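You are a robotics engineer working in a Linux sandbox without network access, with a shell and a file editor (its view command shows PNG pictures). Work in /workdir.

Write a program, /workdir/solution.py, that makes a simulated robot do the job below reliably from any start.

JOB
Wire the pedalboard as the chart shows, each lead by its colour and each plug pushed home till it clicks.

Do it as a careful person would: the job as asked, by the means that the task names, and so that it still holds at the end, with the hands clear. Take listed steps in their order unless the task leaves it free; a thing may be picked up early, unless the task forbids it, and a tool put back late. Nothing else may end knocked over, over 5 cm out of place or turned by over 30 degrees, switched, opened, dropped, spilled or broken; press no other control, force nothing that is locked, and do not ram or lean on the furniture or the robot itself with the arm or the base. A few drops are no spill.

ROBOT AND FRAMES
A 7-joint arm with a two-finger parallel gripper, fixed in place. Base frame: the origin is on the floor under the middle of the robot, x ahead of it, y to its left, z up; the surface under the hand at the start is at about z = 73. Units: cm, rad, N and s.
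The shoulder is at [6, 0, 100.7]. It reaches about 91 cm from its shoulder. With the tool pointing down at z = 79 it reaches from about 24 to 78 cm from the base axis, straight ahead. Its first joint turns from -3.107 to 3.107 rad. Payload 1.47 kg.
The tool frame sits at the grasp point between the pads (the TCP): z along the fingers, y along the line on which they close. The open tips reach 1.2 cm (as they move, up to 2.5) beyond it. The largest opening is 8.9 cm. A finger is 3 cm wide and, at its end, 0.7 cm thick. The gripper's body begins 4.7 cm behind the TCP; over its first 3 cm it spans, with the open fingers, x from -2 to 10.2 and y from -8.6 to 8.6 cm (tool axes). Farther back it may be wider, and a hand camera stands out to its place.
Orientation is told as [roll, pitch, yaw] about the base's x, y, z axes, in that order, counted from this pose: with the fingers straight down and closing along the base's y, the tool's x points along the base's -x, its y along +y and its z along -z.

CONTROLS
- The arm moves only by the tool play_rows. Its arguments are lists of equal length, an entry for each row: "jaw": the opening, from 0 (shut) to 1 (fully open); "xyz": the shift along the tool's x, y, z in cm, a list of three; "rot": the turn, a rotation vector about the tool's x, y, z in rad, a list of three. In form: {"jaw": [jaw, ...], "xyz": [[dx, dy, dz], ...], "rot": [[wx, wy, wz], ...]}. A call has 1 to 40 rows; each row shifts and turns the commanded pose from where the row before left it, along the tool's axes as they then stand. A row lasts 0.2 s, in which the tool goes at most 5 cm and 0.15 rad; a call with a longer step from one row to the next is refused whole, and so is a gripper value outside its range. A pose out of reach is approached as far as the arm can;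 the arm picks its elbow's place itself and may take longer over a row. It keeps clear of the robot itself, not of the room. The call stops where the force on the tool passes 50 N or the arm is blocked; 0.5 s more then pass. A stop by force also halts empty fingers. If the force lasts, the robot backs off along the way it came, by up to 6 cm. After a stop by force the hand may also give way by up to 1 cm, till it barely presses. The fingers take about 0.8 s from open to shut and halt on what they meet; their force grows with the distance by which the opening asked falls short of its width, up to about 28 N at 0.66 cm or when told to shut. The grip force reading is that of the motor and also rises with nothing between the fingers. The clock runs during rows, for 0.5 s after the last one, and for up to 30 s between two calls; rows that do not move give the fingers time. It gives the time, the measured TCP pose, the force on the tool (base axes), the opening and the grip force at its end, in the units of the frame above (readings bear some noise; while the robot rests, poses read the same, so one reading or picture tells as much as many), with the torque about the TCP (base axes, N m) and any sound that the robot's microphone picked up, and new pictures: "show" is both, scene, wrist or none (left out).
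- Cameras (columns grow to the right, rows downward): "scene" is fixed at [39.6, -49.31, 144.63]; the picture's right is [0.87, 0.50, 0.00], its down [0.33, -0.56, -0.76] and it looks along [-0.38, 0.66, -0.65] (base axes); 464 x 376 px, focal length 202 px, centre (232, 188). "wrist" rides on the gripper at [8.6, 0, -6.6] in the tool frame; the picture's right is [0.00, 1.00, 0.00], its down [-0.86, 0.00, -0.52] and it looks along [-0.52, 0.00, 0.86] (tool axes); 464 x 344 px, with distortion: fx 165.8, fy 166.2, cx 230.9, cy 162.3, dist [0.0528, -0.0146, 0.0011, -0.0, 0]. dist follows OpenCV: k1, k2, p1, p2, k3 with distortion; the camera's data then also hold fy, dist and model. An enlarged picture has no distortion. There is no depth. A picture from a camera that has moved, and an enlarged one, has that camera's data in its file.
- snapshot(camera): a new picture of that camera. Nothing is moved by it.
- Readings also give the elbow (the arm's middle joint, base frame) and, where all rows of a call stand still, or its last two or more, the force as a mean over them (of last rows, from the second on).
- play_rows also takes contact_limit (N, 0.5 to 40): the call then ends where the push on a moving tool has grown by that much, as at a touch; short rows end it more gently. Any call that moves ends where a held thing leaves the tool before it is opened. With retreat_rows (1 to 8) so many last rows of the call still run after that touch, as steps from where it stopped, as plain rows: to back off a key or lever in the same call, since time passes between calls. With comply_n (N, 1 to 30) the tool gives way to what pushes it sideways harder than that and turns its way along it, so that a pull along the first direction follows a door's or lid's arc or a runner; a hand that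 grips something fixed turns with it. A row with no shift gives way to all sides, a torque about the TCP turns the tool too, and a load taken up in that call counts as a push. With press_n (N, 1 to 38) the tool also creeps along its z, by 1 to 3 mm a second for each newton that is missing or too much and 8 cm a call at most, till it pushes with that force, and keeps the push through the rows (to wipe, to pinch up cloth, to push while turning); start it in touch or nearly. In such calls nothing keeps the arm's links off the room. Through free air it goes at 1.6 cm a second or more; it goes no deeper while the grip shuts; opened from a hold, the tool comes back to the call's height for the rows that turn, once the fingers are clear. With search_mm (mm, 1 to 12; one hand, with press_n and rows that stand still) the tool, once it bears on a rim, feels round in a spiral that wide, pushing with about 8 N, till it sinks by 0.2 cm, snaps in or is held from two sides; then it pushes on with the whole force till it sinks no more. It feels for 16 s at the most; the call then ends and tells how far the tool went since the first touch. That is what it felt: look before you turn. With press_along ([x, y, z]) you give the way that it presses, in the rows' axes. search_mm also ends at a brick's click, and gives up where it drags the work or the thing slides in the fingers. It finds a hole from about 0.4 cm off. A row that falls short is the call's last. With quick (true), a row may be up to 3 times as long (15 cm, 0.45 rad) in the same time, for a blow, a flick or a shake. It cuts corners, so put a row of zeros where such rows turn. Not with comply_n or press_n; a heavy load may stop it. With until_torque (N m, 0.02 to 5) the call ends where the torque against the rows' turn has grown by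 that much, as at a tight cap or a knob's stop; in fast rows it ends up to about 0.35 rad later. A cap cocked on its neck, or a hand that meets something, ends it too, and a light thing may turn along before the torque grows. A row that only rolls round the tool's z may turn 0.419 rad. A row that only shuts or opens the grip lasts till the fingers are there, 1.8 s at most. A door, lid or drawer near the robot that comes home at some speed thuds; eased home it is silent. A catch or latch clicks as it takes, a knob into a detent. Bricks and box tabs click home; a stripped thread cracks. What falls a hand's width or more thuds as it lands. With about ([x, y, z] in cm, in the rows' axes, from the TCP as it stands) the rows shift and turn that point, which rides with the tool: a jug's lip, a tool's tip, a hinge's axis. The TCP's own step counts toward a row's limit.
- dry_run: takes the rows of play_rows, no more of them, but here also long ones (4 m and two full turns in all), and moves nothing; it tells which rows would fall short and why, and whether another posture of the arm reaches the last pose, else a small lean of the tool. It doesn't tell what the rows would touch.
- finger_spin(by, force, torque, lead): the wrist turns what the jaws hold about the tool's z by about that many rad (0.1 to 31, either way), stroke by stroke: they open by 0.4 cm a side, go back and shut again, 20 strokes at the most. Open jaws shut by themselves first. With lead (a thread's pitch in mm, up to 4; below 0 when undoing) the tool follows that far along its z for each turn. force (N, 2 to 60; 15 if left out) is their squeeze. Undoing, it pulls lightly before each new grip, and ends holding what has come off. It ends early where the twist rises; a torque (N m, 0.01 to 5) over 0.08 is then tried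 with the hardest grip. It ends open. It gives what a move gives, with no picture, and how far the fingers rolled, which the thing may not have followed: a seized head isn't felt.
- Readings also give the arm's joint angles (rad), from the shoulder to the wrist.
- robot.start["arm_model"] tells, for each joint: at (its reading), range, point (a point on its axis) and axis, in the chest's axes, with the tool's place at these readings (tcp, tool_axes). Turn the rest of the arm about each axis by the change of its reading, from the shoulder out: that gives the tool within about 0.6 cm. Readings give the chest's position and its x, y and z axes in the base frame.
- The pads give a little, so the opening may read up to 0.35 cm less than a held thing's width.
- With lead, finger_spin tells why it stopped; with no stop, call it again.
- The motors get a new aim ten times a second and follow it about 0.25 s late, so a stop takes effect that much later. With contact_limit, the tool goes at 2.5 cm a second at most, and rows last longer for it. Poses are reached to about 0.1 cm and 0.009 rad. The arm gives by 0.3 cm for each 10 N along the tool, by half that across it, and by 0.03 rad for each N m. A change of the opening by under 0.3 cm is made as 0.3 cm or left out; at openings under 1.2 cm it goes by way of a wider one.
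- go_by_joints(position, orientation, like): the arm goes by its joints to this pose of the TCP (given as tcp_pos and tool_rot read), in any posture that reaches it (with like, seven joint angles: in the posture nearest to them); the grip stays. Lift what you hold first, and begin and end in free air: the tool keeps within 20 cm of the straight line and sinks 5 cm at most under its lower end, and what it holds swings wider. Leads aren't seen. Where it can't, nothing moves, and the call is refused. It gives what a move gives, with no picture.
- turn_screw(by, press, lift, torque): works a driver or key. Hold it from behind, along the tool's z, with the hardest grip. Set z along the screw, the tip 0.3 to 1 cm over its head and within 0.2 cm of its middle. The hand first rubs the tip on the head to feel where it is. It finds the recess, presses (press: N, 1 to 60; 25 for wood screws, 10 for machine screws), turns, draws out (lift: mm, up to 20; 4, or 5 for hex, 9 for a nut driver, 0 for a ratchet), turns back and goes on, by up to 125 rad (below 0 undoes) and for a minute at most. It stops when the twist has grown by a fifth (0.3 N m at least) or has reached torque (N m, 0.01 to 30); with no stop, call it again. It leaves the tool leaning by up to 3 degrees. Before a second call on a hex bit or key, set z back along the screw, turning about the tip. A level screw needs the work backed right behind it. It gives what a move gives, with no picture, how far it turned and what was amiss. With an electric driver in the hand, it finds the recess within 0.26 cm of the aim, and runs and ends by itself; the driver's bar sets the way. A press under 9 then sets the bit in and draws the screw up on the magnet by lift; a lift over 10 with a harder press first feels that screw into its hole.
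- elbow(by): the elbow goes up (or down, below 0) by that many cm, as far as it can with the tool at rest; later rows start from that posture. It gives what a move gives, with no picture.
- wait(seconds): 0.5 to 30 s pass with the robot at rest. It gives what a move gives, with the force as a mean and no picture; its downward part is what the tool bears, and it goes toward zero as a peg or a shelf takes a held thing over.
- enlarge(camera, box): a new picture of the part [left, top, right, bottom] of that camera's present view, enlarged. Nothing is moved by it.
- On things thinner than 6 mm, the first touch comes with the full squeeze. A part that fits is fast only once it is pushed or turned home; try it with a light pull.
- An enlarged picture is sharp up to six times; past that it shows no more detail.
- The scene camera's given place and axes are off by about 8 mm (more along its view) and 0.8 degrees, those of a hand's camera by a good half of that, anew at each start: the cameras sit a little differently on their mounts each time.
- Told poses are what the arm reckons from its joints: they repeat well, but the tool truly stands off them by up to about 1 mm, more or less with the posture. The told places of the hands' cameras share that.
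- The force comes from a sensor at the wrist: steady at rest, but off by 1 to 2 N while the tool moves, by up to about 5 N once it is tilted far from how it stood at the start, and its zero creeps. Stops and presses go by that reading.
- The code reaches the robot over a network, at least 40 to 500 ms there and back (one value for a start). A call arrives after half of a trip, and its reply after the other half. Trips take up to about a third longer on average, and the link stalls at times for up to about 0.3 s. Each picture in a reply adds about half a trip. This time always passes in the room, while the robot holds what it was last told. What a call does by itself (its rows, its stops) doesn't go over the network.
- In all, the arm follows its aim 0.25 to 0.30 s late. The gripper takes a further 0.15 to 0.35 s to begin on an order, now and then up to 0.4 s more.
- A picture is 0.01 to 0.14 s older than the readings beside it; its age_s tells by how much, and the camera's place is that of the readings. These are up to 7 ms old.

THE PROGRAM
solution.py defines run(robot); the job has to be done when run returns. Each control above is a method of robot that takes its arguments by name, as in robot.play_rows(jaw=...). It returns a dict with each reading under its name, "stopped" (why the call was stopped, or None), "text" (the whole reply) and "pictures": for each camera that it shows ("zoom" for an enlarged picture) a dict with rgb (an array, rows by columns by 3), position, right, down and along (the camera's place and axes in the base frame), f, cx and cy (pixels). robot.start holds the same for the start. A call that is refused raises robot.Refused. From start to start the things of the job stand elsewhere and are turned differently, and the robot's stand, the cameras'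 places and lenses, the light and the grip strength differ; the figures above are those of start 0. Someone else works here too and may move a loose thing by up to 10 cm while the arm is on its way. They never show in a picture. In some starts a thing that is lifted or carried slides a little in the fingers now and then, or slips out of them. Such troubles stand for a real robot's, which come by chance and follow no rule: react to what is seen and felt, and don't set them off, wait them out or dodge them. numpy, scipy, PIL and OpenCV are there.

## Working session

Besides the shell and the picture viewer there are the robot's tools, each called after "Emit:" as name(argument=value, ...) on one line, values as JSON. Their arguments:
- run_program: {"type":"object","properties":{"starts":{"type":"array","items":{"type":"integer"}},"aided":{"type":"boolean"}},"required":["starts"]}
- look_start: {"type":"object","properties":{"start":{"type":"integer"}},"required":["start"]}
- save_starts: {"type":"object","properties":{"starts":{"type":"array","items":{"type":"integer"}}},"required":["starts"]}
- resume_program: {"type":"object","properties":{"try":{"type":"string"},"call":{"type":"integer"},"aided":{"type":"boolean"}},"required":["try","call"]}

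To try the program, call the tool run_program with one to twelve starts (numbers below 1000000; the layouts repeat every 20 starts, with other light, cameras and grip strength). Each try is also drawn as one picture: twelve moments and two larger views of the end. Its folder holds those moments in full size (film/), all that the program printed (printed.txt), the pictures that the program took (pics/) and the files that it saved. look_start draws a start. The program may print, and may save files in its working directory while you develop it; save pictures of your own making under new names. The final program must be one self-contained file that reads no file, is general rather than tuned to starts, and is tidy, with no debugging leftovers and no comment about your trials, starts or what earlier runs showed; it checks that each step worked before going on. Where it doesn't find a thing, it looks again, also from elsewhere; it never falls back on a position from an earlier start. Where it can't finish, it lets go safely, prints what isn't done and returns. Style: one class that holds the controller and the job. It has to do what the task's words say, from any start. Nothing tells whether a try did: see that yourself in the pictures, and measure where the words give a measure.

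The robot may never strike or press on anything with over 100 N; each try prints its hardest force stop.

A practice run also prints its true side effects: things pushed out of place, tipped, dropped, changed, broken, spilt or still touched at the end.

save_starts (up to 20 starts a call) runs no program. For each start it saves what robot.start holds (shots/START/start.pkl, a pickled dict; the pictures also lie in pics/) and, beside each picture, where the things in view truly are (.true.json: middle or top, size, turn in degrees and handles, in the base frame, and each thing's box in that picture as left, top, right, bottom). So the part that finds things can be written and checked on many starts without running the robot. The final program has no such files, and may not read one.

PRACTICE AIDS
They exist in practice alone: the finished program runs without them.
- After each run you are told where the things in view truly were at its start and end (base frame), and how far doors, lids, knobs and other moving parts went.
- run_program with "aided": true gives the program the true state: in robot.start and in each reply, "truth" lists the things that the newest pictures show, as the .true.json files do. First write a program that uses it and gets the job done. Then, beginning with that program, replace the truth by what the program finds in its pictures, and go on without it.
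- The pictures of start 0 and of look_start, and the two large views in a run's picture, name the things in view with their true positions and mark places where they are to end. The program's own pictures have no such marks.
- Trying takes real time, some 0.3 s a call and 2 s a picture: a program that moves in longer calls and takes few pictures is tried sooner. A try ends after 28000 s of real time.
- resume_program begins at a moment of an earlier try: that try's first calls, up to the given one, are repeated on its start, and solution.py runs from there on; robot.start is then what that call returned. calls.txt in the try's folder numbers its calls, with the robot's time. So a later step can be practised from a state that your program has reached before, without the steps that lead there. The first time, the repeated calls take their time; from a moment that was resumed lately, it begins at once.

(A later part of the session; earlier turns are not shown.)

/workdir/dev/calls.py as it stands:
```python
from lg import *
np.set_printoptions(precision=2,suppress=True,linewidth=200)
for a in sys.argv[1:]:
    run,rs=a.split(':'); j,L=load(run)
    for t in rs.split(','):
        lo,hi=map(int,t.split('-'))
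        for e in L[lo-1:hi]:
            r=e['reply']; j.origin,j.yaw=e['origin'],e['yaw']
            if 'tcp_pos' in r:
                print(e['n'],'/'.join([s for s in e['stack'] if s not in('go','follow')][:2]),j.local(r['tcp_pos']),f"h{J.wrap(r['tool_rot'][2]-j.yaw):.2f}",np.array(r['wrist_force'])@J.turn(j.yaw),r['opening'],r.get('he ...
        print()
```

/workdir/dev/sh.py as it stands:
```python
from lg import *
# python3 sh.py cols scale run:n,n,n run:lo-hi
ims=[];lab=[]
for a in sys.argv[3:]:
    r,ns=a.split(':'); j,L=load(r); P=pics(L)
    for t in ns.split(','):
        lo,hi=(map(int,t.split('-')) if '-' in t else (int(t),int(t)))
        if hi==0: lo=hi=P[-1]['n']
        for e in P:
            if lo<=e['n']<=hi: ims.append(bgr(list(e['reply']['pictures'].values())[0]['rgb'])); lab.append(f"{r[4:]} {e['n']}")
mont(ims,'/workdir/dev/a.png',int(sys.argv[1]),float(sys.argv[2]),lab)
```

```bash
cd /workdir; cat runs/015_start1/dev.txt | cut -c1-200 | tail -130
```

```text
[1117 t=2140]   put back
   [1122] t=2146.6 ['go', 'feel_way', 'move_held'] heard=pop stopped=stopped in row 3: the force on the tool changed by as much as was asked; the commanded pose now lies on the ro
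[1147 t=2189] fit purple [-7.08  2.02] h0.52 s0.24 | dz4.85 p-0.19 s0.80 err [-0.03  0.02  0.11] 13
[1150 t=2196]   take roll 0.0 gap 3.51 open 1.09 [-0.06 -0.02  0.02] j7 2.859 q [1.1 0.2 0. ]
purple lead: the plug was held up on its way
[1157 t=2205]   put back
[1186 t=2263] fit red [-5.93 -0.64] h0.11 s0.24 | dz4.06 p0.04 s0.79 err [-0.07  0.05 -0.02] 1
[1189 t=2269]   take roll 0.0 gap 2.75 open 1.45 [-0.02  0.03  0.1 ] j7 -2.939 q [0.9 0.3 0.1]
red lead: the plug was held up on its way
[1194 t=2275]   put back
   [1198] t=2279.8 ['go', 'feel_way', 'move_held'] heard=pop stopped=
[1240 t=2347] fit red [-8.88 -4.8 ] h-0.38 s0.56 | dz0.56 p-0.01 s0.85 err [-0.13  0.05  0.23] 0
[1244 t=2356]   take roll 0.0 gap 1.20 open 1.45 [-0.23  0.05 -0.03] j7 -2.457 q [0.7 0.3 0.3]
   [1246] t=2357.4 ['go', 'feel_way', 'move_held'] heard=None stopped=stopped in row 2: the held thing left the tool; the commanded pose is now the measured one
   [1248] t=2361.2 ['go', 'feel_way', 'move_held'] heard=pop stopped=stopped in row 10: the force on the tool changed by as much as was asked; the commanded pose now lies on the r
red lead: the plug slipped out of the fingers
[1258 t=2378] fit red [-9.08 -4.47] h-0.34 s0.63 | dz0.60 p-0.07 s0.89 err [-0.16  0.09  0.24] 5
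[1261 t=2384]   take roll 0.0 gap 0.80 open 1.35 [-0.03 -0.01  0.04] j7 -2.417 q [0.9 0.3 0.1]
red lead: the plug was held up on its way
[1269 t=2396]   put back
[1283 t=2423] fit red [-8.76 -4.55] h-0.36 s0.63 | dz0.61 p0.03 s0.95 err [-0.11  0.02  0.24] -3
[1286 t=2430]   take roll 0.0 gap 0.70 open 1.35 [0.01 0.   0.04] j7 -2.524 q [0.8 0.3 0.2]
red lead: the plug was held up on its way
[1293 t=2440]   put back
[1306 t=2465] fit red [-8.8  -4.22] h-0.36 s0.65 | dz0.53 p0.02 s0.93 err [-0.04  0.04  0.18] -2
[1309 t=2471]   take roll 0.0 gap 0.65 open 1.35 [0.01 0.06 0.03] j7 -2.478 q [0.8 0.4 0.2]
red lead: the plug was held up on its way
[1316 t=2481]   put back
[1348 t=2536] fit red [-10.88  -3.72] h-0.40 s0.51 | dz0.52 p0.07 s0.92 err [0.01 0.04 0.11] -5
[1351 t=2543]   take roll 0.0 gap 3.84 open 1.45 [0.04 0.09 0.06] j7 -2.428 q [0.7 0.3 0.3]
red lead: the plug was held up on its way
[1359 t=2555]   put back
[1374 t=2583] fit red [-10.92  -3.55] h-0.40 s0.59 | dz0.56 p0.08 s0.93 err [-0.1   0.06  0.13] -5
[1377 t=2590]   take roll 0.0 gap 1.27 open 1.45 [-0.03  0.05  0.04] j7 -2.529 q [0.9 0.3 0.1]
red lead: the plug was held up on its way
[1387 t=2605]   put back
[1406 t=2640] fit red [-11.06   1.02] h-0.33 s0.78 | dz0.54 p0.00 s0.96 err [-0.1   0.04  0.3 ] -1
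[1409 t=2647]   take roll 0.0 gap 1.60 open 1.35 [-0.05 -0.06 -0.04] j7 -2.37 q [0.9 0.3 0.2]
red lead: the plug was held up on its way
[1413 t=2655]   put back
[1430 t=2684] fit red [-11.12   1.38] h-0.18 s0.82 | dz0.41 p0.01 s0.95 err [ 0.09 -0.04 -0.24] -1
[1433 t=2691]   take roll 0.0 gap 1.98 open 1.35 [0.04 0.01 0.15] j7 -2.491 q [0.8 0.3 0.3]
red lead: the plug was held up on its way
[1442 t=2706]   put back
[1455 t=2731] fit red [-10.69   1.29] h-0.06 s0.82 | dz0.37 p0.13 s0.97 err [ 0.12  0.01 -0.04] -8
[1458 t=2738]   take roll 0.0 gap 1.43 open 1.35 [ 0.25 -0.31  0.23] j7 -2.578 q [0.8 0.4 0.3]
red lead: the plug was held up on its way
[1466 t=2752]   put back
[1480 t=2780] fit blue [-5.64 -7.66] h0.07 s0.23 | dz3.85 p0.28 s0.68 err [-0.23  0.05 -0.48] 0
[1483 t=2787]   take roll 0.0 gap 2.36 open 1.45 [ 0.06 -0.    0.01] j7 -2.981 q [0.6 0.5 0.4]
blue lead: the plug was held up on its way
[1485 t=2788]   put back
   [1491] t=2796.3 ['go', 'feel_way', 'move_held'] heard=pop stopped=
[1514 t=2836] fit blue [-8.69 -5.84] h0.25 s0.80 | dz0.34 p0.11 s0.90 err [ 0.17  0.08 -0.04] -9
[1514 t=2836]   take roll -0.22 gap -0.19 open 2.11 [-0.16  0.63  6.8 ] j7 -2.929 q [0.7 0.2 0.4]
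blue lead: there is no room to grip the plug
[1521 t=2851] fit blue [ -5.32 -11.81] h0.10 s0.25 | dz3.78 p0.35 s0.66 err [-0.37  0.24 -0.63] 1
[1526 t=2858]   take roll 0.0 gap 1.73 open 2.11 [1.38 0.23 3.92] j7 -2.993 q [0.3 0.7 0.7]
blue lead: something is in the way of the fingers
blue lead: there is no room to grip the plug
[1539 t=2878]   cord near [ -2.2  -14.68  -4.13] namespace(position=array([ -9.6 , -13.28,   0.78]), heading=np.float64(0.0))
[1559 t=2916] fit blue [-8.7  -5.88] h0.26 s0.80 | dz0.37 p0.11 s0.91 err [ 0.16  0.04 -0.04] -9
[1559 t=2916]   take roll -0.22 gap -0.20 open 2.01 [-0.42  1.55  6.82] j7 -2.794 q [0.7 0.2 0.4]
blue lead: there is no room to grip the plug
[1566 t=2930] fit blue [ -5.33 -11.7 ] h0.08 s0.25 | dz3.78 p0.32 s0.63 err [-0.37  0.35 -0.6 ] 0
[1571 t=2937]   take roll 0.0 gap 1.74 open 2.01 [1.26 0.2  3.9 ] j7 -3.025 q [0.3 0.6 0.7]
blue lead: something is in the way of the fingers
[1578 t=2953] fit blue [ -5.04 -11.8 ] h0.21 s0.18 | dz3.97 p0.24 s0.66 err [-0.3   0.14 -0.33] 0
[1581 t=2959]   take roll 0.0 gap 2.07 open 1.39 [ 0.04 -0.09  0.05] j7 -2.92 q [0.2 0.6 0.7]
blue lead: the plug was held up on its way
[1586 t=2964]   put back
   [1595] t=2976.2 ['go', 'feel_way', 'move_held'] heard=pop stopped=
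[1618 t=3012] fit blue [ -8.71 -20.24] h-0.28 s0.86 | dz0.16 p0.01 s0.92 err [0.08 0.02 0.06] -2
[1621 t=3018]   take roll 0.0 gap 3.26 open 1.35 [ 0.04 -0.04  0.04] j7 -2.871 q [0.4 0.3 0.2]
blue lead: the plug was held up on its way
[1630 t=3034]   put back
[1644 t=3062] fit blue [ -8.77 -20.54] h-0.30 s0.86 | dz0.16 p0.04 s0.93 err [ 0.01 -0.03  0.06] -3
[1647 t=3068]   take roll 0.0 gap 3.98 open 1.35 [ 0.01 -0.01  0.09] j7 -2.822 q [0.3 0.4 0.3]
blue lead: the plug was held up on its way
[1656 t=3084]   put back
[1670 t=3114] fit blue [ -9.02 -20.81] h-0.33 s0.87 | dz0.14 p0.04 s0.93 err [ 0.03 -0.04  0.06] -3
[1673 t=3120]   take roll 0.0 gap 3.66 open 1.35 [0.02 0.03 0.08] j7 -2.787 q [0.3 0.4 0.4]
blue lead: the plug was held up on its way
[1681 t=3135]   put back
white lead: there is no room to grip the plug
white lead: there is no room to grip the plug
[1701 t=3181] fit white [-5.3   2.64] h0.04 s0.24 | dz4.23 p0.46 s0.66 err [-0.06  0.1   0.14] 3
[1706 t=3189]   take roll 0.0 gap 1.97 open 1.85 [1.67 0.05 3.5 ] j7 -2.731 q [0.8 0.8 0.4]
white lead: something is in the way of the fingers
[1715 t=3199]   cord near [-10.03   4.83   1.74] namespace(position=array([-6.13,  4.83,  0.68]), heading=np.float64(0.0))
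[1731 t=3227] fit white [-5.53  3.74] h0.03 s0.25 | dz4.15 p0.04 s0.91 err [-0.13  0.09  0.09] 3
[1734 t=3234]   take roll 0.0 gap 2.78 open 1.12 [-0.04 -0.01  0.05] j7 -2.648 q [0.7 0.5 0.5]
white lead: the plug was held up on its way
[1738 t=3237]   put back
[1780 t=3293] fit white [-4.93  3.73] h0.06 s0.24 | dz4.36 p0.02 s1.00 err [-0.08  0.09  0.1 ] -2
[1783 t=3299]   take roll 0.0 gap 2.98 open 1.09 [-0.03  0.02  0.05] j7 -2.597 q [0.6 0.4 0.6]
white lead: the plug was held up on its way
[1789 t=3305]   put back
[1833 t=3362] fit white [-4.94  3.66] h0.06 s0.24 | dz4.36 p0.03 s0.99 err [-0.11  0.05  0.1 ] -2
[1836 t=3369]   take roll 0.0 gap 3.01 open 1.09 [0.04 0.03 0.07] j7 -2.698 q [0.8 0.4 0.4]
white lead: the plug was held up on its way
[1841 t=3374]   put back
[1882 t=3427] fit white [-5.64  3.63] h0.08 s0.25 | dz4.32 p0.13 s0.91 err [-0.14 -0.03  0.06] -2
[1885 t=3433]   take roll 0.0 gap 2.65 open 1.09 [ 0.04  0.03 -0.01] j7 -2.702 q [0.7 0.5 0.4]
white lead: the plug was held up on its way
[1890 t=3438]   put back
[1931 t=3493] fit white [-6.05  3.58] h-0.05 s0.25 | dz3.96 p0.00 s0.92 err [-0.07  0.05  0.  ] 6
   [1934] t=3499.8 ['go', 'open_to', 'take'] heard=pop stopped=
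[1934 t=3500]   take roll 0.0 gap 2.75 open 1.09 [0.18 0.05 0.03] j7 -2.546 q [0.7 0.4 0.5]
white lead: the plug was held up on its way
[1942 t=3510]   put back
[1971 t=3556] fit white [-9.88  2.23] h0.22 s0.71 | dz0.37 p0.26 s0.99 err [-0.01  0.03  0.19] -16
[1974 t=3563]   take roll 0.0 gap 0.45 open 1.09 [ 0.11  0.05 -0.04] j7 -2.714 q [0.6 0.6 0.6]
white lead: the plug was held up on its way
[1981 t=3574]   put back
[1998 t=3603] fit white [-9.84  2.36] h0.26 s0.67 | dz0.42 p0.32 s0.99 err [-0.11  0.02  0.14] -19
[2001 t=3610]   take roll 0.0 gap 0.82 open 1.09 [ 0.01 -0.05  0.05] j7 -2.84 q [0.8 0.6 0.3]
white lead: the plug was held up on its way
[2009 t=3622]   put back
[2019 t=3639] seats 
Not done: the yellow lead is not in socket 2 from the left.
Not done: the yellow lead is not in socket 4 from the left.
Not done: the red lead is not in socket 3 from the left.
Not done: the red lead is not in socket 7 from the left.
Not done: the white lead is not in socket 5 from the left.
Not done: the white lead is not in socket 8 from the left.
Not done: the purple lead is not in socket 11 from the left.
Not done: the purple lead is not in socket 6 from the left.
Not done: the blue lead is not in socket 10 from the left.
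Not done: the blue lead is not in socket 9 from the left.
```

```bash
cd /workdir; cat runs/015_start1/dev.txt | cut -c1-170 | head -n -130 | grep -vE ' (ring|slide|carry) ' | tail -n +1 | head -170
```

```text
[24 t=37] board True [35.26 49.44 78.89] 0.7856 [-0.024, -0.056, 0.488, -0.004, -0.0, 0.001]
[35 t=68] survey y[-17.3  22.8]h-1.6 y[-13.5  22.7]h-1.6 r[-5.5 19.1]h-1.6 r[-9.3 19.1]h-1.6 w[-13.5   7.4]h1.6 w[-17.3   7.4]h1.6 p[-13.5 -19.7]h1.6 p[-17.2 -19.7]h1.6 b
[41 t=90] fit white [-17.26   7.31] h1.58 s0.92 | dz0.05 p-0.03 s0.93 err [-0.08  0.02  0.14] 0
[44 t=97]   take roll 0.0 gap 1.40 open 1.06 [ 0.01 -0.05  0.07] j7 2.066 q [1.2 0.3 0. ]
[58 t=119]   push 4 True 0.0 0.82 [ 0.15 -0.09 -0.02] [-10.11  -3.04   4.2 ] max 16.7
[69 t=145] fit white [-12.18   8.19] h2.25 s0.93 | dz0.03 p-0.06 s0.95 err [-0.08  0.06  0.14] 0
[72 t=152]   take roll -0.12 gap 0.39 open 1.09 [0.01 0.03 0.04] j7 1.314 q [1.2 0.3 0. ]
[87 t=176]   push 7 True 0.0 0.50 [0.12 0.01 0.01] [-10.61  -0.71   4.3 ] max 18.2
[97 t=201] fit red [-9.27 19.07] h-1.57 s0.94 | dz0.07 p-0.01 s0.96 err [-0.16  0.02  0.06] 0
[100 t=208]   take roll 0.0 gap 1.23 open 1.35 [-0.    0.01  0.03] j7 -1.021 q [ 1.6  0.6 -0.1]
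[103 t=211]   DROP red 0 [-9.25 19.74  3.13] -1.57
red lead: the plug slipped out of the fingers
[113 t=233] fit red [-9.66 18.77] h-1.51 s0.94 | dz0.15 p-0.01 s0.97 err [-0.13  0.08  0.06] 0
[116 t=239]   take roll 0.0 gap 1.10 open 1.35 [0.   0.01 0.12] j7 -1.094 q [ 1.6  0.6 -0.2]
[134 t=266]   push 2 True 0.0 0.59 [0.11 0.01 0.02] [-9.48 -2.12  3.5 ] max 15.2
[143 t=281] fit red [-5.15 18.55] h0.31 s0.89 | dz0.16 p-0.02 s0.94 err [-0.04  0.09  0.06] 0
[146 t=288]   take roll 0.0 gap 0.95 open 1.45 [-0.11 -0.01  0.31] j7 -2.813 q [1.3 0.7 0.1]
[166 t=324]   push 6 True 0.0 0.61 [ 0.19  0.04 -0.04] [-9.4  -1.48  2.9 ] max 15.4
[176 t=345] fit blue [ -9.32 -20.11] h1.58 s0.92 | dz0.11 p-0.02 s0.95 err [-0.05  0.01  0.06] 0
[179 t=352]   take roll 0.0 gap 1.17 open 1.35 [0.   0.01 0.06] j7 1.361 q [ 0.8  0.3 -0.1]
blue lead: PRETENDED slide
[186 t=365]   put back
[223 t=432] fit blue [ -9.38 -24.31] h1.35 s0.88 | dz0.30 p-0.00 s0.96 err [-0.08  0.1   0.06] 0
[226 t=438]   take roll 0.0 gap 0.03 open 1.35 [-0.13  0.03  0.06] j7 1.372 q [ 1.   0.4 -0.4]
[244 t=466]   push 9 True 0.0 0.68 [ 0.23 -0.02 -0.03] [-9.19 -1.27  2.6 ] max 14.3
[254 t=485] fit blue [ -8.82 -16.55] h-1.40 s0.86 | dz0.10 p0.00 s0.93 err [-0.06 -0.07  0.06] 0
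[257 t=492]   take roll 0.0 gap 0.84 open 1.45 [-0.01 -0.04  0.08] j7 -1.822 q [ 0.8  0.3 -0.1]
[275 t=519]   push 8 True 0.0 0.64 [ 0.28  0.02 -0.05] [-10.11  -0.49   1.4 ] max 15.3
[285 t=538] fit purple [-17.27 -19.78] h1.57 s0.96 | dz0.13 p-0.03 s0.98 err [-0.04 -0.03  0.14] 0
[288 t=544]   take roll 0.0 gap 1.61 open 1.06 [0.02 0.01 0.09] j7 1.44 q [0.5 0.1 0.1]
[291 t=547]   DROP purple 0 [-17.26 -20.54   0.64] 1.57
purple lead: the plug slipped out of the fingers
[301 t=564] fit purple [-17.33 -19.79] h1.60 s0.96 | dz0.10 p-0.04 s0.98 err [-0.04  0.03  0.14] 0
[304 t=571]   take roll 0.0 gap 1.64 open 1.06 [0.06 0.   0.1 ] j7 1.412 q [0.5 0.1 0.1]
[317 t=593]   push 10 True 0.0 0.39 [ 0.11 -0.03  0.02] [-9.48 -0.28  4.2 ] max 15.9
[327 t=614] fit purple [-10.47 -20.56] h-0.27 s0.95 | dz0.07 p-0.04 s0.97 err [0.02 0.02 0.04] 0
[330 t=620]   take roll 0.0 gap 2.31 open 1.12 [ 0.   -0.    0.03] j7 -2.944 q [0.5 0.3 0.2]
[345 t=649]   push 5 True 0.0 0.67 [ 0.12 -0.01 -0.03] [-11.88  -1.84   5.2 ] max 15.1
[354 t=663] fit yellow [-17.37  22.68] h-1.57 s0.94 | dz0.04 p-0.01 s0.95 err [-0.09 -0.    0.14] 0
[357 t=670]   take roll 0.0 gap 1.41 open 1.06 [-0.03 -0.01  0.07] j7 -0.627 q [1.3 0.5 0.3]
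[371 t=694]   push 1 True 0.0 0.54 [0.07 0.02 0.05] [-10.61  -3.39   4.9 ] max 16.7
[381 t=712] fit yellow [-12.47  21.22] h1.11 s0.90 | dz0.20 p-0.04 s0.94 err [-0.07  0.02  0.04] 0
[384 t=718]   take roll 0.0 gap 3.11 open 1.12 [0.02 0.03 0.13] j7 2.723 q [1.4 0.6 0. ]
[390 t=732]   DROP yellow 1 [-5.78  7.98  5.24] 0.0
yellow lead: the plug slipped out of the fingers
[401 t=756] fit yellow [-3.71  9.26] h-0.74 s0.35 | dz1.33 p0.77 s0.87 err [-0.12  0.01  0.22] -47
[401 t=756]   take roll 0.22 gap -2.16 open 1.88 [-1.56 -0.6   5.92] j7 -1.972 q [0.9 0.3 0.2]
yellow lead: there is no room to grip the plug
[407 t=765] fit yellow [-3.61  9.11] h-0.67 s0.31 | dz1.29 p0.76 s0.88 err [-0.13  0.01  0.18] -47
[407 t=765]   take roll 0.22 gap -2.12 open 1.88 [-1.34 -0.82  5.88] j7 -2.065 q [0.9 0.3 0.2]
yellow lead: there is no room to grip the plug
[413 t=774] fit yellow [-10.05  14.99] h-0.17 s0.16 | dz3.77 p-0.35 s0.31 err [-5.43  5.15  2.74] -47
yellow lead: the plug is not where it was
[422 t=784]   cord near [-13.92  15.51  -4.25] namespace(position=array([-13.8 ,  14.01,   0.28]), heading=np.float64(0.0))
   [434] t=806.2 ['go', 'travel', 'put_camera'] heard=pop stopped=
[440 t=819] fit yellow [-11.67  15.15] h0.96 s0.90 | dz0.14 p-0.02 s0.94 err [-0.1   0.03  0.04] 0
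[443 t=825]   take roll 0.0 gap 1.53 open 1.12 [-0.04 -0.02  0.01] j7 2.77 q [1.4 0.5 0. ]
[458 t=847]   push 3 True 0.0 0.60 [ 0.17 -0.02 -0.01] [-10.68  -2.61   4.3 ] max 16.6
[475 t=876] seats 1:0.0/-0.4 3:0.64/-0.0 2:0.78/-0.0 4:0.89/-0.0 5:0.68/-0.0 6:0.8/-0.1 7:0.97/-0.1 10:0.91/-0.1 9:0.47/-0.1 8:0.8/-0.1 1:0.0/-0.4 1:0.0/-0.4
[482 t=887] survey y[-8.8 10. ]h0.5
[487 t=896] fit yellow [-8.93  7.72] h0.30 s0.28 | dz3.05 p-0.16 s0.80 err [-0.06 -0.03  0.1 ] 11
[490 t=904]   take roll 0.0 gap 3.66 open 0.23 [ 0.01 -0.01  0.07] j7 -2.913 q [0.8 0.3 0.4]
yellow lead: the fingers did not close on the plug
[500 t=917] fit yellow [-3.88  5.62] h0.18 s0.79 | dz0.35 p0.10 s0.90 err [ 0.1   0.03 -0.06] -10
[500 t=917]   take roll -0.06 gap -0.11 open 2.05 [-0.08  0.24  7.01] j7 -2.876 q [1.  0.4 0.2]
yellow lead: there is no room to grip the plug
[506 t=927] fit yellow [-3.9   5.62] h0.18 s0.83 | dz0.29 p0.11 s0.92 err [ 0.08  0.03 -0.06] -10
[506 t=927]   take roll -0.06 gap -0.11 open 2.05 [-0.05  0.31  7.  ] j7 -2.81 q [0.9 0.4 0.3]
yellow lead: there is no room to grip the plug
[515 t=937]   cord near [-7.84  4.9  -4.25] namespace(position=array([-7.8 ,  5.3 , -1.72]), heading=np.float64(0.0))
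[530 t=965] fit yellow [-14.75   2.44] h-0.56 s0.55 | dz0.72 p0.45 s0.95 err [-0.09  0.12  0.23] -29
[533 t=972]   take roll 0.0 gap 3.26 open 1.12 [ 0.05 -0.15  0.04] j7 -2.45 q [0.8 0.4 0.2]
yellow lead: the plug was held up on its way
[540 t=988]   put back
[566 t=1032] fit yellow [-17.19  -0.15] h-0.86 s0.90 | dz0.24 p-0.03 s0.94 err [-0.08 -0.01  0.14] 0
[569 t=1039]   take roll 0.0 gap 5.47 open 1.09 [-0.02 -0.02  0.03] j7 -1.815 q [0.8 0.2 0.3]
yellow lead: the plug was held up on its way
[574 t=1053]   put back
[591 t=1086] fit yellow [-17.01  -0.26] h-0.91 s0.93 | dz0.01 p-0.05 s0.93 err [-0.05  0.01  0.14] 0
[594 t=1092]   take roll 0.0 gap 5.26 open 1.12 [ 0.04 -0.01  0.1 ] j7 -1.758 q [0.8 0.2 0.3]
yellow lead: the plug was held up on its way
[602 t=1111]   put back
[619 t=1144] fit yellow [-16.94  -0.46] h-0.92 s0.92 | dz0.09 p-0.00 s0.94 err [-0.05  0.03  0.14] 0
[622 t=1151]   take roll 0.0 gap 5.25 open 1.12 [-0.04 -0.1   0.04] j7 -1.733 q [0.7 0.2 0.4]
yellow lead: the plug was held up on its way
[630 t=1170]   put back
[646 t=1202] fit yellow [-16.9   -0.47] h-0.95 s0.94 | dz0.00 p-0.02 s0.94 err [-0.08  0.09  0.14] 0
[649 t=1208]   take roll 0.0 gap 5.35 open 1.09 [ 0.01 -0.01  0.04] j7 -1.689 q [0.7 0.2 0.4]
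yellow lead: the plug was held up on its way
[657 t=1227]   put back
[673 t=1260] fit yellow [-17.01  -0.49] h-0.97 s0.93 | dz0.01 p-0.04 s0.94 err [-0.05  0.07  0.14] 0
[676 t=1266]   take roll 0.0 gap 5.45 open 1.09 [0.01 0.1  0.05] j7 -1.665 q [0.7 0.2 0.5]
yellow lead: the plug was held up on its way
[681 t=1280]   put back
[697 t=1312] fit yellow [-17.19  -0.47] h-0.98 s0.94 | dz0.02 p-0.01 s0.95 err [-0.02  0.02  0.14] 0
[700 t=1318]   take roll 0.0 gap 5.59 open 1.09 [-0.15  0.04 -0.1 ] j7 -1.637 q [0.7 0.2 0.5]
yellow lead: the plug was held up on its way
[707 t=1335]   put back
[734 t=1381] seats 3:0.0/-0.4 2:0.0/-0.4 4:0.06/2.0 5:0.0/-0.4 6:0.02/2.2 7:0.04/1.4 10:0.0/-0.4 9:0.09/0.6 8:0.01/1.8 3:0.0/-0.4 2:0.0/1.9 4:0.03/-0.4 5:0.0/-0.4 6:0.02/
[742 t=1403] survey y[-17.   -0.7]h-1.0 r[-5.8 10.6]h-0.2 w[ 7.1 22.9]h-0.5 w[-3.8 -6.9]h0.0 p[-2.7  2.3]h-0.7 p[-4.7  2.3]h-2.4 b[ -5.1 -10.6]h2.3 b[ -4.9 -16. ]h2.3
[747 t=1420] fit yellow [-16.94  -0.65] h-0.95 s0.94 | dz0.04 p-0.02 s0.95 err [-0.12  0.05  0.14] 0
[750 t=1426]   take roll 0.0 gap 5.68 open 1.09 [0.07 0.06 0.11] j7 -1.817 q [1.1 0.2 0. ]
yellow lead: the plug was held up on its way
[759 t=1444]   put back
[776 t=1478] fit yellow [-17.04  -0.84] h-0.94 s0.93 | dz-0.00 p-0.03 s0.94 err [-0.08  0.    0.14] 0
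[779 t=1484]   take roll 0.0 gap 5.72 open 1.09 [-0.02 -0.05 -0.  ] j7 -1.826 q [1.  0.2 0.1]
yellow lead: the plug was held up on its way
[786 t=1500]   put back
[802 t=1531] fit yellow [-16.78  -0.84] h-0.95 s0.93 | dz0.03 p-0.01 s0.94 err [-0.1   0.    0.14] 0
[805 t=1537]   take roll 0.0 gap 5.63 open 1.06 [ 0.11 -0.01  0.04] j7 -1.808 q [1.  0.2 0.1]
yellow lead: the plug was held up on its way
[812 t=1553]   put back
[828 t=1584] fit yellow [-16.49  -0.9 ] h-0.92 s0.90 | dz0.03 p-0.04 s0.91 err [-0.02  0.02  0.14] 0
[831 t=1590]   take roll 0.0 gap 5.57 open 1.09 [ 0.18 -0.03  0.07] j7 -1.833 q [1.  0.2 0.1]
yellow lead: the plug was held up on its way
[840 t=1608]   put back
[853 t=1638] fit yellow [-16.65  -0.98] h-0.94 s0.91 | dz0.03 p-0.04 s0.92 err [-0.04  0.07  0.14] 0
[856 t=1644]   take roll 0.0 gap 5.59 open 1.09 [-0.09 -0.02  0.19] j7 -1.813 q [1.  0.2 0.1]
yellow lead: the plug was held up on its way
[864 t=1660]   put back
[880 t=1693] fit yellow [-16.69  -0.96] h-0.94 s0.93 | dz0.01 p-0.02 s0.94 err [-0.08  0.09  0.14] 0
[883 t=1700]   take roll 0.0 gap 5.61 open 1.09 [-0.01  0.03  0.07] j7 -1.819 q [1.  0.2 0.1]
yellow lead: the plug was held up on its way
[889 t=1713]   put back
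[905 t=1745] fit yellow [-16.57  -0.84] h-0.93 s0.93 | dz0.02 p-0.03 s0.93 err [-0.03  0.01  0.14] 0
[908 t=1752]   take roll 0.0 gap 5.47 open 1.06 [0.1  0.11 0.05] j7 -1.796 q [0.9 0.2 0.2]
yellow lead: the plug was held up on its way
[918 t=1771]   put back
[931 t=1800] fit yellow [-16.81  -0.97] h-0.95 s0.92 | dz0.03 p-0.05 s0.93 err [0.01 0.01 0.14] 0
[934 t=1806]   take roll 0.0 gap 5.55 open 1.09 [-0.13 -0.04  0.15] j7 -1.785 q [0.9 0.2 0.2]
yellow lead: the plug was held up on its way
[942 t=1823]   put back
[955 t=1851] fit yellow [-16.71  -0.96] h-0.95 s0.92 | dz0.08 p-0.01 s0.94 err [-0.04  0.02  0.14] 0
[958 t=1857]   take roll 0.0 gap 5.56 open 1.09 [ 0.11 -0.03  0.14] j7 -1.766 q [0.9 0.2 0.2]
yellow lead: the plug was held up on its way
[967 t=1875]   put back
[981 t=1906] fit yellow [-16.82  -0.98] h-0.94 s0.92 | dz0.06 p-0.03 s0.94 err [-0.07  0.07  0.14] 0
[984 t=1912]   take roll 0.0 gap 5.67 open 1.09 [-0.02 -0.01  0.14] j7 -1.749 q [0.8 0.2 0.3]
yellow lead: the plug was held up on its way
[991 t=1927]   put back
[1005 t=1958] fit purple [-6.2   0.28] h0.04 s0.25 | dz4.28 p0.06 s0.62 err [-0.14 -0.02  0.12] 0
[1008 t=1964]   take roll 0.0 gap 3.01 open 1.12 [-0.09  0.01 -0.03] j7 -2.758 q [0.7 0.4 0.4]
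purple lead: the plug was held up on its way
[1013 t=1970]   put back
purple lead: there is no room to grip the plug
purple lead: there is no room to grip the plug
purple lead: there is no room to grip the plug
[1054 t=2032]   cord near [-0.97  1.36 -4.25] namespace(position=array([-6.1 ,  1.76,  0.68]), heading=np.float64(0.0))
purple lead: there is no room to grip the plug
[1073 t=2068] fit purple [-6.1   1.01] h0.12 s0.25 | dz4.09 p0.39 s0.74 err [-0.31  0.03 -0.19] -3
[1078 t=2075]   take roll 0.0 gap 1.96 open 1.91 [1.45 0.01 3.6 ] j7 -2.768 q [0.7 0.7 0.5]
purple lead: something is in the way of the fingers
purple lead: there is no room to grip the plug
[1090 t=2093]   cord near [-0.79  1.2  -4.25] namespace(position=array([-6.1 ,  1.8 ,  0.68]), heading=np.float64(0.0))
purple lead: there is no room to grip the plug
[1109 t=2128] fit purple [-6.08  0.69] h0.04 s0.25 | dz4.10 p0.34 s0.76 err [-0.25 -0.01 -0.18] -3
[1112 t=2135]   take roll 0.0 gap 1.99 open 1.16 [-0.03  0.09  0.03] j7 -2.712 q [0.6 0.7 0.6]
purple lead: the plug was held up on its way
```

```bash
cd /workdir/dev; python3 calls.py 015_start1:526-580 | cut -c1-170; python3 sh.py 3 0.9 015_start1:397-402,476-481,510-531
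```

```text
526 travel/put_camera [-7.17  9.98 10.32] h-0.00 [0.   0.28 0.4 ] 1.95   
528 travel/hover [-7.21 10.   13.94] h-0.00 [0.   0.28 0.2 ] 1.95   
529 travel/hover [-15.34   2.82   4.68] h-0.62 [-0.42 -0.14  0.1 ] 1.95   
531 take/take [-12.93   1.19   3.09] h-0.67 [0.21 0.21 0.5 ] 1.95   
532 feel_way/take [-14.53   2.45  -1.33] h-0.67 [ 2.47 -1.49  3.2 ] 1.95   
533 open_to/take [-14.61   2.4   -1.38] h-0.67 [ 1.84 -1.41  3.  ] 1.12   
535 feel_way/move_held [-14.37   2.29  -0.7 ] h-0.67 [-0.64  0.64  0.3 ] 1.12   
536 feel_way/move_held [-14.05   2.07   5.12] h-0.67 [0.21 0.35 0.  ] 1.12   
537 feel_way/move_held [-8.29 13.51  4.9 ] h-0.11 [-1.41 -0.28  0.4 ] 1.12  stopped in row 29: F changed by as much as was ask 
538 feel_way/move_held [-8.33 13.95  4.72] h-0.09 [-1.13 -0.14  0.7 ] 1.12  stopped in row 3: F changed by as much as was aske 
539 feel_way/move_held [-8.35 14.32  4.65] h-0.06 [-1.41  0.42  0.8 ] 1.12  stopped in row 3: F changed by as much as was aske 
540 feel_way/move_held [-8.39 14.43  4.52] h-0.05 [-3.04 -0.21  1.  ] 1.12  stopped in row 3: F changed by as much as was aske 
541 feel_way/move_held [-8.39 14.39  5.05] h-0.04 [-3.68 -0.28  0.2 ] 1.12   
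542 feel_way/move_held [-15.14   2.92   5.09] h-0.67 [-0.14  0.14  0.4 ] 1.12   
543 feel_way/put_back [-14.87   2.99  -1.55] h-0.67 [ 1.91 -1.2   2.2 ] 1.12  stopped in row 18: F changed by as much as was ask 
544 feel_way/move_held [-15.11   2.99  -0.89] h-0.67 [ 0.57 -0.42  0.8 ] 1.12   
545 feel_way/move_held [-15.07   3.01   0.48] h-0.67 [-0.42  0.14  0.2 ] 1.12   
546 feel_way/move_held [-15.44  -1.39   0.46] h-0.68 [-0.42  1.27  0.5 ] 1.12   
547 feel_way/put_back [-15.33  -1.36  -0.45] h-0.67 [1.98 1.41 1.8 ] 1.12  stopped in row 5: F changed by as much as was aske 
548 feel_way/move_held [-15.48  -1.43   0.23] h-0.67 [0.64 0.92 0.7 ] 1.12   
549 feel_way/move_held [-15.52  -1.44   0.42] h-0.67 [-0.07  0.92  0.3 ] 1.12   
550 feel_way/move_held [-17.63   0.51   0.51] h-0.67 [0.  0.  0.5] 1.12   
551 feel_way/put_back [-17.64   0.51  -2.  ] h-0.67 [-0.21 -0.07  1.4 ] 1.12  stopped in row 7: F changed by as much as was aske 
552 feel_way/put_back [-17.64   0.5   -1.99] h-0.67 [-0.57 -0.14  1.2 ] 1.12  stopped in row 1: F changed by as much as was aske 
553 feel_way/put_back [-17.63   0.51  -1.99] h-0.67 [ 0.14 -0.    0.8 ] 1.12  stopped in row 1: F changed by as much as was aske 
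554 feel_way/put_back [-17.63   0.5   -1.99] h-0.67 [-0.35  0.07  1.  ] 1.12  stopped in row 1: F changed by as much as was aske 
555 release/put_back [-17.63   0.51  -1.99] h-0.67 [-0.28 -0.14  0.9 ] 1.12   
556 open_to/release [-17.64   0.5   -1.99] h-0.67 [-0.49  0.07  0.5 ] 1.88   
557 release/put_back [-17.77   0.67   3.99] h-0.67 [ 0.14 -0.    0.5 ] 1.91   
558 release/let_go [-17.75   0.67   3.99] h-0.67 [-0.21  0.21  0.4 ] 1.91   
559 open_to/release [-17.75   0.67   3.98] h-0.67 [-0.21  0.07  0.3 ] 1.91   
560 release/let_go [-17.82   0.89  10.04] h-0.67 [0.   0.28 0.8 ] 1.91   
561 travel/put_camera [-17.87   0.87  13.98] h-0.67 [0.   0.14 0.4 ] 1.91   
562 travel/put_camera [-13.44   5.23  10.41] h0.01 [-0.42  0.    0.6 ] 1.91   
564 travel/hover [-13.45   5.19  13.91] h0.00 [-0.28  0.14  0.2 ] 1.91   
565 travel/hover [-17.74   0.51   4.75] h-0.87 [-0.14  0.28  0.7 ] 1.91   
567 take/take [-17.69   0.42   2.75] h-0.86 [-0.49  0.07  0.5 ] 1.91   
568 feel_way/take [-17.7    0.41  -2.1 ] h-0.86 [ 0.49 -0.35  1.7 ] 1.91   
569 open_to/take [-17.7    0.4   -2.17] h-0.86 [ 0.57 -0.14  1.8 ] 1.09   
571 feel_way/move_held [-17.75   0.4   -1.38] h-0.86 [-0.14  0.28  0.6 ] 1.09   
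572 feel_way/move_held [-17.75   0.41   5.18] h-0.86 [-0.21  0.07  0.2 ] 1.06   
573 feel_way/move_held [-7.23 15.84  4.93] h0.01 [-5.94 -3.39  1.4 ] 1.06   
574 feel_way/move_held [-7.22 15.89  4.98] h0.01 [-1.7  -0.28  1.2 ] 1.06  stopped in row 3: F changed by as much as was aske 
575 feel_way/move_held [-7.31 15.87  5.1 ] h0.00 [-0.21  0.07  0.4 ] 1.06   
576 feel_way/move_held [-7.36 15.98  5.18] h0.00 [-0.07 -0.07  0.5 ] 1.06   
577 feel_way/move_held [-17.46   0.45   5.01] h-0.86 [-0.14  0.28  0.4 ] 1.06   
578 feel_way/put_back [-17.42   0.53  -2.15] h-0.86 [-0.28  0.14  1.1 ] 1.06  stopped in row 18: F changed by as much as was ask 
579 feel_way/put_back [-17.5    0.4   -2.07] h-0.86 [-0.35  0.21  0.7 ] 1.06   
580 release/put_back [-17.48   0.4   -2.07] h-0.86 [-0.49  0.07  0.8 ] 1.06   
```

View /workdir/dev/a.png

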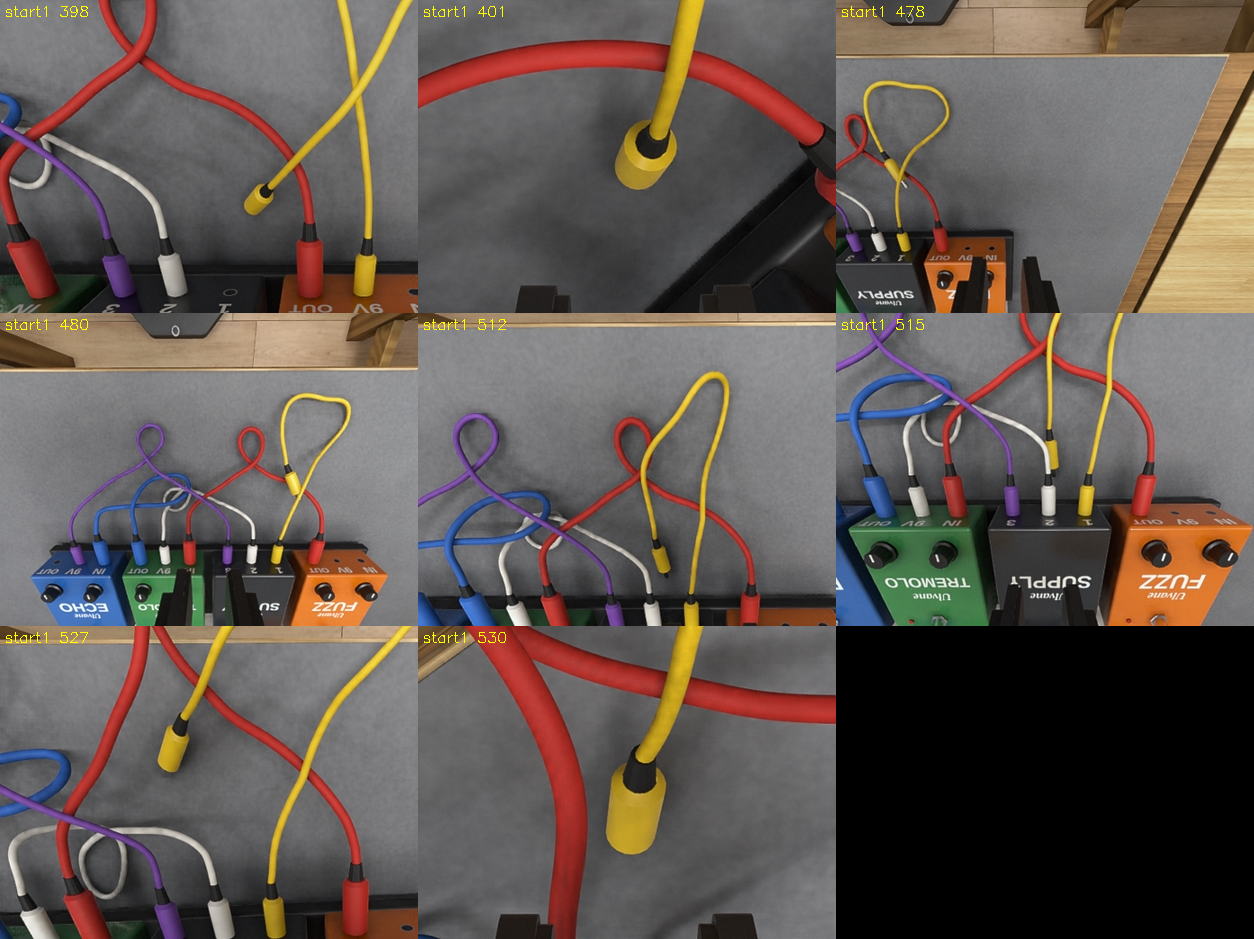

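```bash
cd /workdir/dev; python3 sh.py 3 0.9 015_start1:562-567,586-592,612-620,720-742 ; python3 calls.py 015_start1:594-602,622-630,649-657,676-682,700-708 | cut -c1-150
```

```text
594 open_to/take [-17.43   0.32  -2.1 ] h-0.91 [ 0.35 -0.5   1.6 ] 1.12   
596 feel_way/move_held [-17.49   0.29  -1.44] h-0.91 [-0.28  0.28  0.7 ] 1.12   
597 feel_way/move_held [-17.47   0.31   5.19] h-0.91 [-0.35  0.21  0.5 ] 1.12   
598 feel_way/move_held [-6.82 15.76  5.23] h-0.01 [-0.49 -0.07  0.7 ] 1.12   
599 feel_way/move_held [-5.28 15.74  5.3 ] h-0.01 [-0.85 -0.57  1.6 ] 1.12  stopped in row 6: F changed by as much as was aske 
600 feel_way/move_held [-5.28 15.76  5.3 ] h0.00 [-0.92 -0.35  1.3 ] 1.12  stopped in row 3: F changed by as much as was aske 
601 feel_way/move_held [-5.26 15.74  5.3 ] h0.00 [-0.64 -0.07  1.  ] 1.12  stopped in row 2: F changed by as much as was aske 
602 feel_way/move_held [-5.28 15.72  5.36] h0.00 [-1.56 -0.71  2.4 ] 1.12  stopped in row 3: F changed by as much as was aske 

622 open_to/take [-17.44   0.05  -2.16] h-0.92 [0.28 0.14 1.9 ] 1.12   
624 feel_way/move_held [-17.44   0.07  -1.41] h-0.92 [-0.35  0.07  0.6 ] 1.12   
625 feel_way/move_held [-17.42   0.12   5.13] h-0.92 [-0.28  0.14  0.6 ] 1.12   
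626 feel_way/move_held [-6.84 15.88  5.09] h-0.00 [-0.28  0.    0.7 ] 1.12   
627 feel_way/move_held [-5.38 15.92  5.22] h-0.00 [-2.12 -0.85  3.4 ] 1.12  stopped in row 6: F changed by as much as was aske 
628 feel_way/move_held [-5.38 15.91  5.22] h-0.00 [-2.19 -0.64  3.6 ] 1.12  stopped in row 2: F changed by as much as was aske 
629 feel_way/move_held [-5.37 15.9   5.22] h-0.00 [-2.47 -0.49  3.8 ] 1.12  stopped in row 2: F changed by as much as was aske 
630 feel_way/move_held [-5.36 15.88  5.22] h0.00 [-2.97 -0.85  3.9 ] 1.12  stopped in row 3: F changed by as much as was aske 

649 open_to/take [-17.32   0.12  -2.16] h-0.95 [0.64 0.07 2.4 ] 1.09   
651 feel_way/move_held [-17.31   0.11  -1.37] h-0.95 [-0.49  0.5   1.2 ] 1.09   
652 feel_way/move_held [-17.29   0.08   5.06] h-0.95 [-0.42  0.    0.8 ] 1.06   
653 feel_way/move_held [-6.95 15.88  5.12] h0.01 [-0.21 -0.07  1.  ] 1.09   
654 feel_way/move_held [-5.33 15.89  5.21] h0.01 [-2.19 -0.49  3.8 ] 1.09  stopped in row 6: F changed by as much as was aske 
655 feel_way/move_held [-5.33 15.85  5.21] h0.01 [-2.33 -1.48  4.1 ] 1.09  stopped in row 3: F changed by as much as was aske 
656 feel_way/move_held [-5.35 15.88  5.22] h-0.00 [-2.19 -0.64  3.4 ] 1.09  stopped in row 2: F changed by as much as was aske 
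657 feel_way/move_held [-5.35 15.86  5.22] h-0.00 [-2.48 -0.92  3.7 ] 1.06  stopped in row 2: F changed by as much as was aske 

676 open_to/take [-17.43   0.23  -2.15] h-0.96 [ 0.35 -0.21  1.6 ] 1.09   
678 feel_way/move_held [-17.46   0.23  -1.44] h-0.96 [-0.28  0.28  0.9 ] 1.09   
679 feel_way/move_held [-17.46   0.2    5.08] h-0.96 [-0.57  0.28  0.6 ] 1.09   
680 feel_way/move_held [-7.21 15.86  5.06] h0.00 [-5.45 -3.75  3.  ] 1.09   
681 feel_way/move_held [-7.11 15.99  5.11] h0.01 [-0.71  0.    0.6 ] 1.09  stopped in row 3: F changed by as much as was aske 
682 feel_way/move_held [-7.52 15.95  5.09] h0.01 [-0.28  0.    0.6 ] 1.09   

700 open_to/take [-17.75   0.2   -2.3 ] h-0.99 [-0.42  0.14  0.9 ] 1.09   
702 feel_way/move_held [-17.72   0.17  -1.52] h-0.99 [-0.49 -0.07  0.3 ] 1.09   
703 feel_way/move_held [-17.72   0.17   4.9 ] h-0.99 [-0.35 -0.07  0.4 ] 1.09   
704 feel_way/move_held [-7.74 15.27  4.89] h-0.04 [-1.27 -0.14  0.9 ] 1.09  stopped in row 38: F changed by as much as was ask 
705 feel_way/move_held [-7.77 15.37  4.87] h-0.02 [-2.26  0.71  1.  ] 1.09  stopped in row 2: F changed by as much as was aske 
706 feel_way/move_held [-7.76 15.34  4.87] h-0.01 [-2.76 -0.64  2.2 ] 1.09  stopped in row 2: F changed by as much as was aske 
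707 feel_way/move_held [-7.77 15.31  4.85] h-0.00 [-1.34 -0.21  1.2 ] 1.09  stopped in row 2: F changed by as much as was aske 
708 feel_way/move_held [-7.77 15.32  4.88] h-0.00 [-2.47 -0.49 -0.1 ] 1.09   
```

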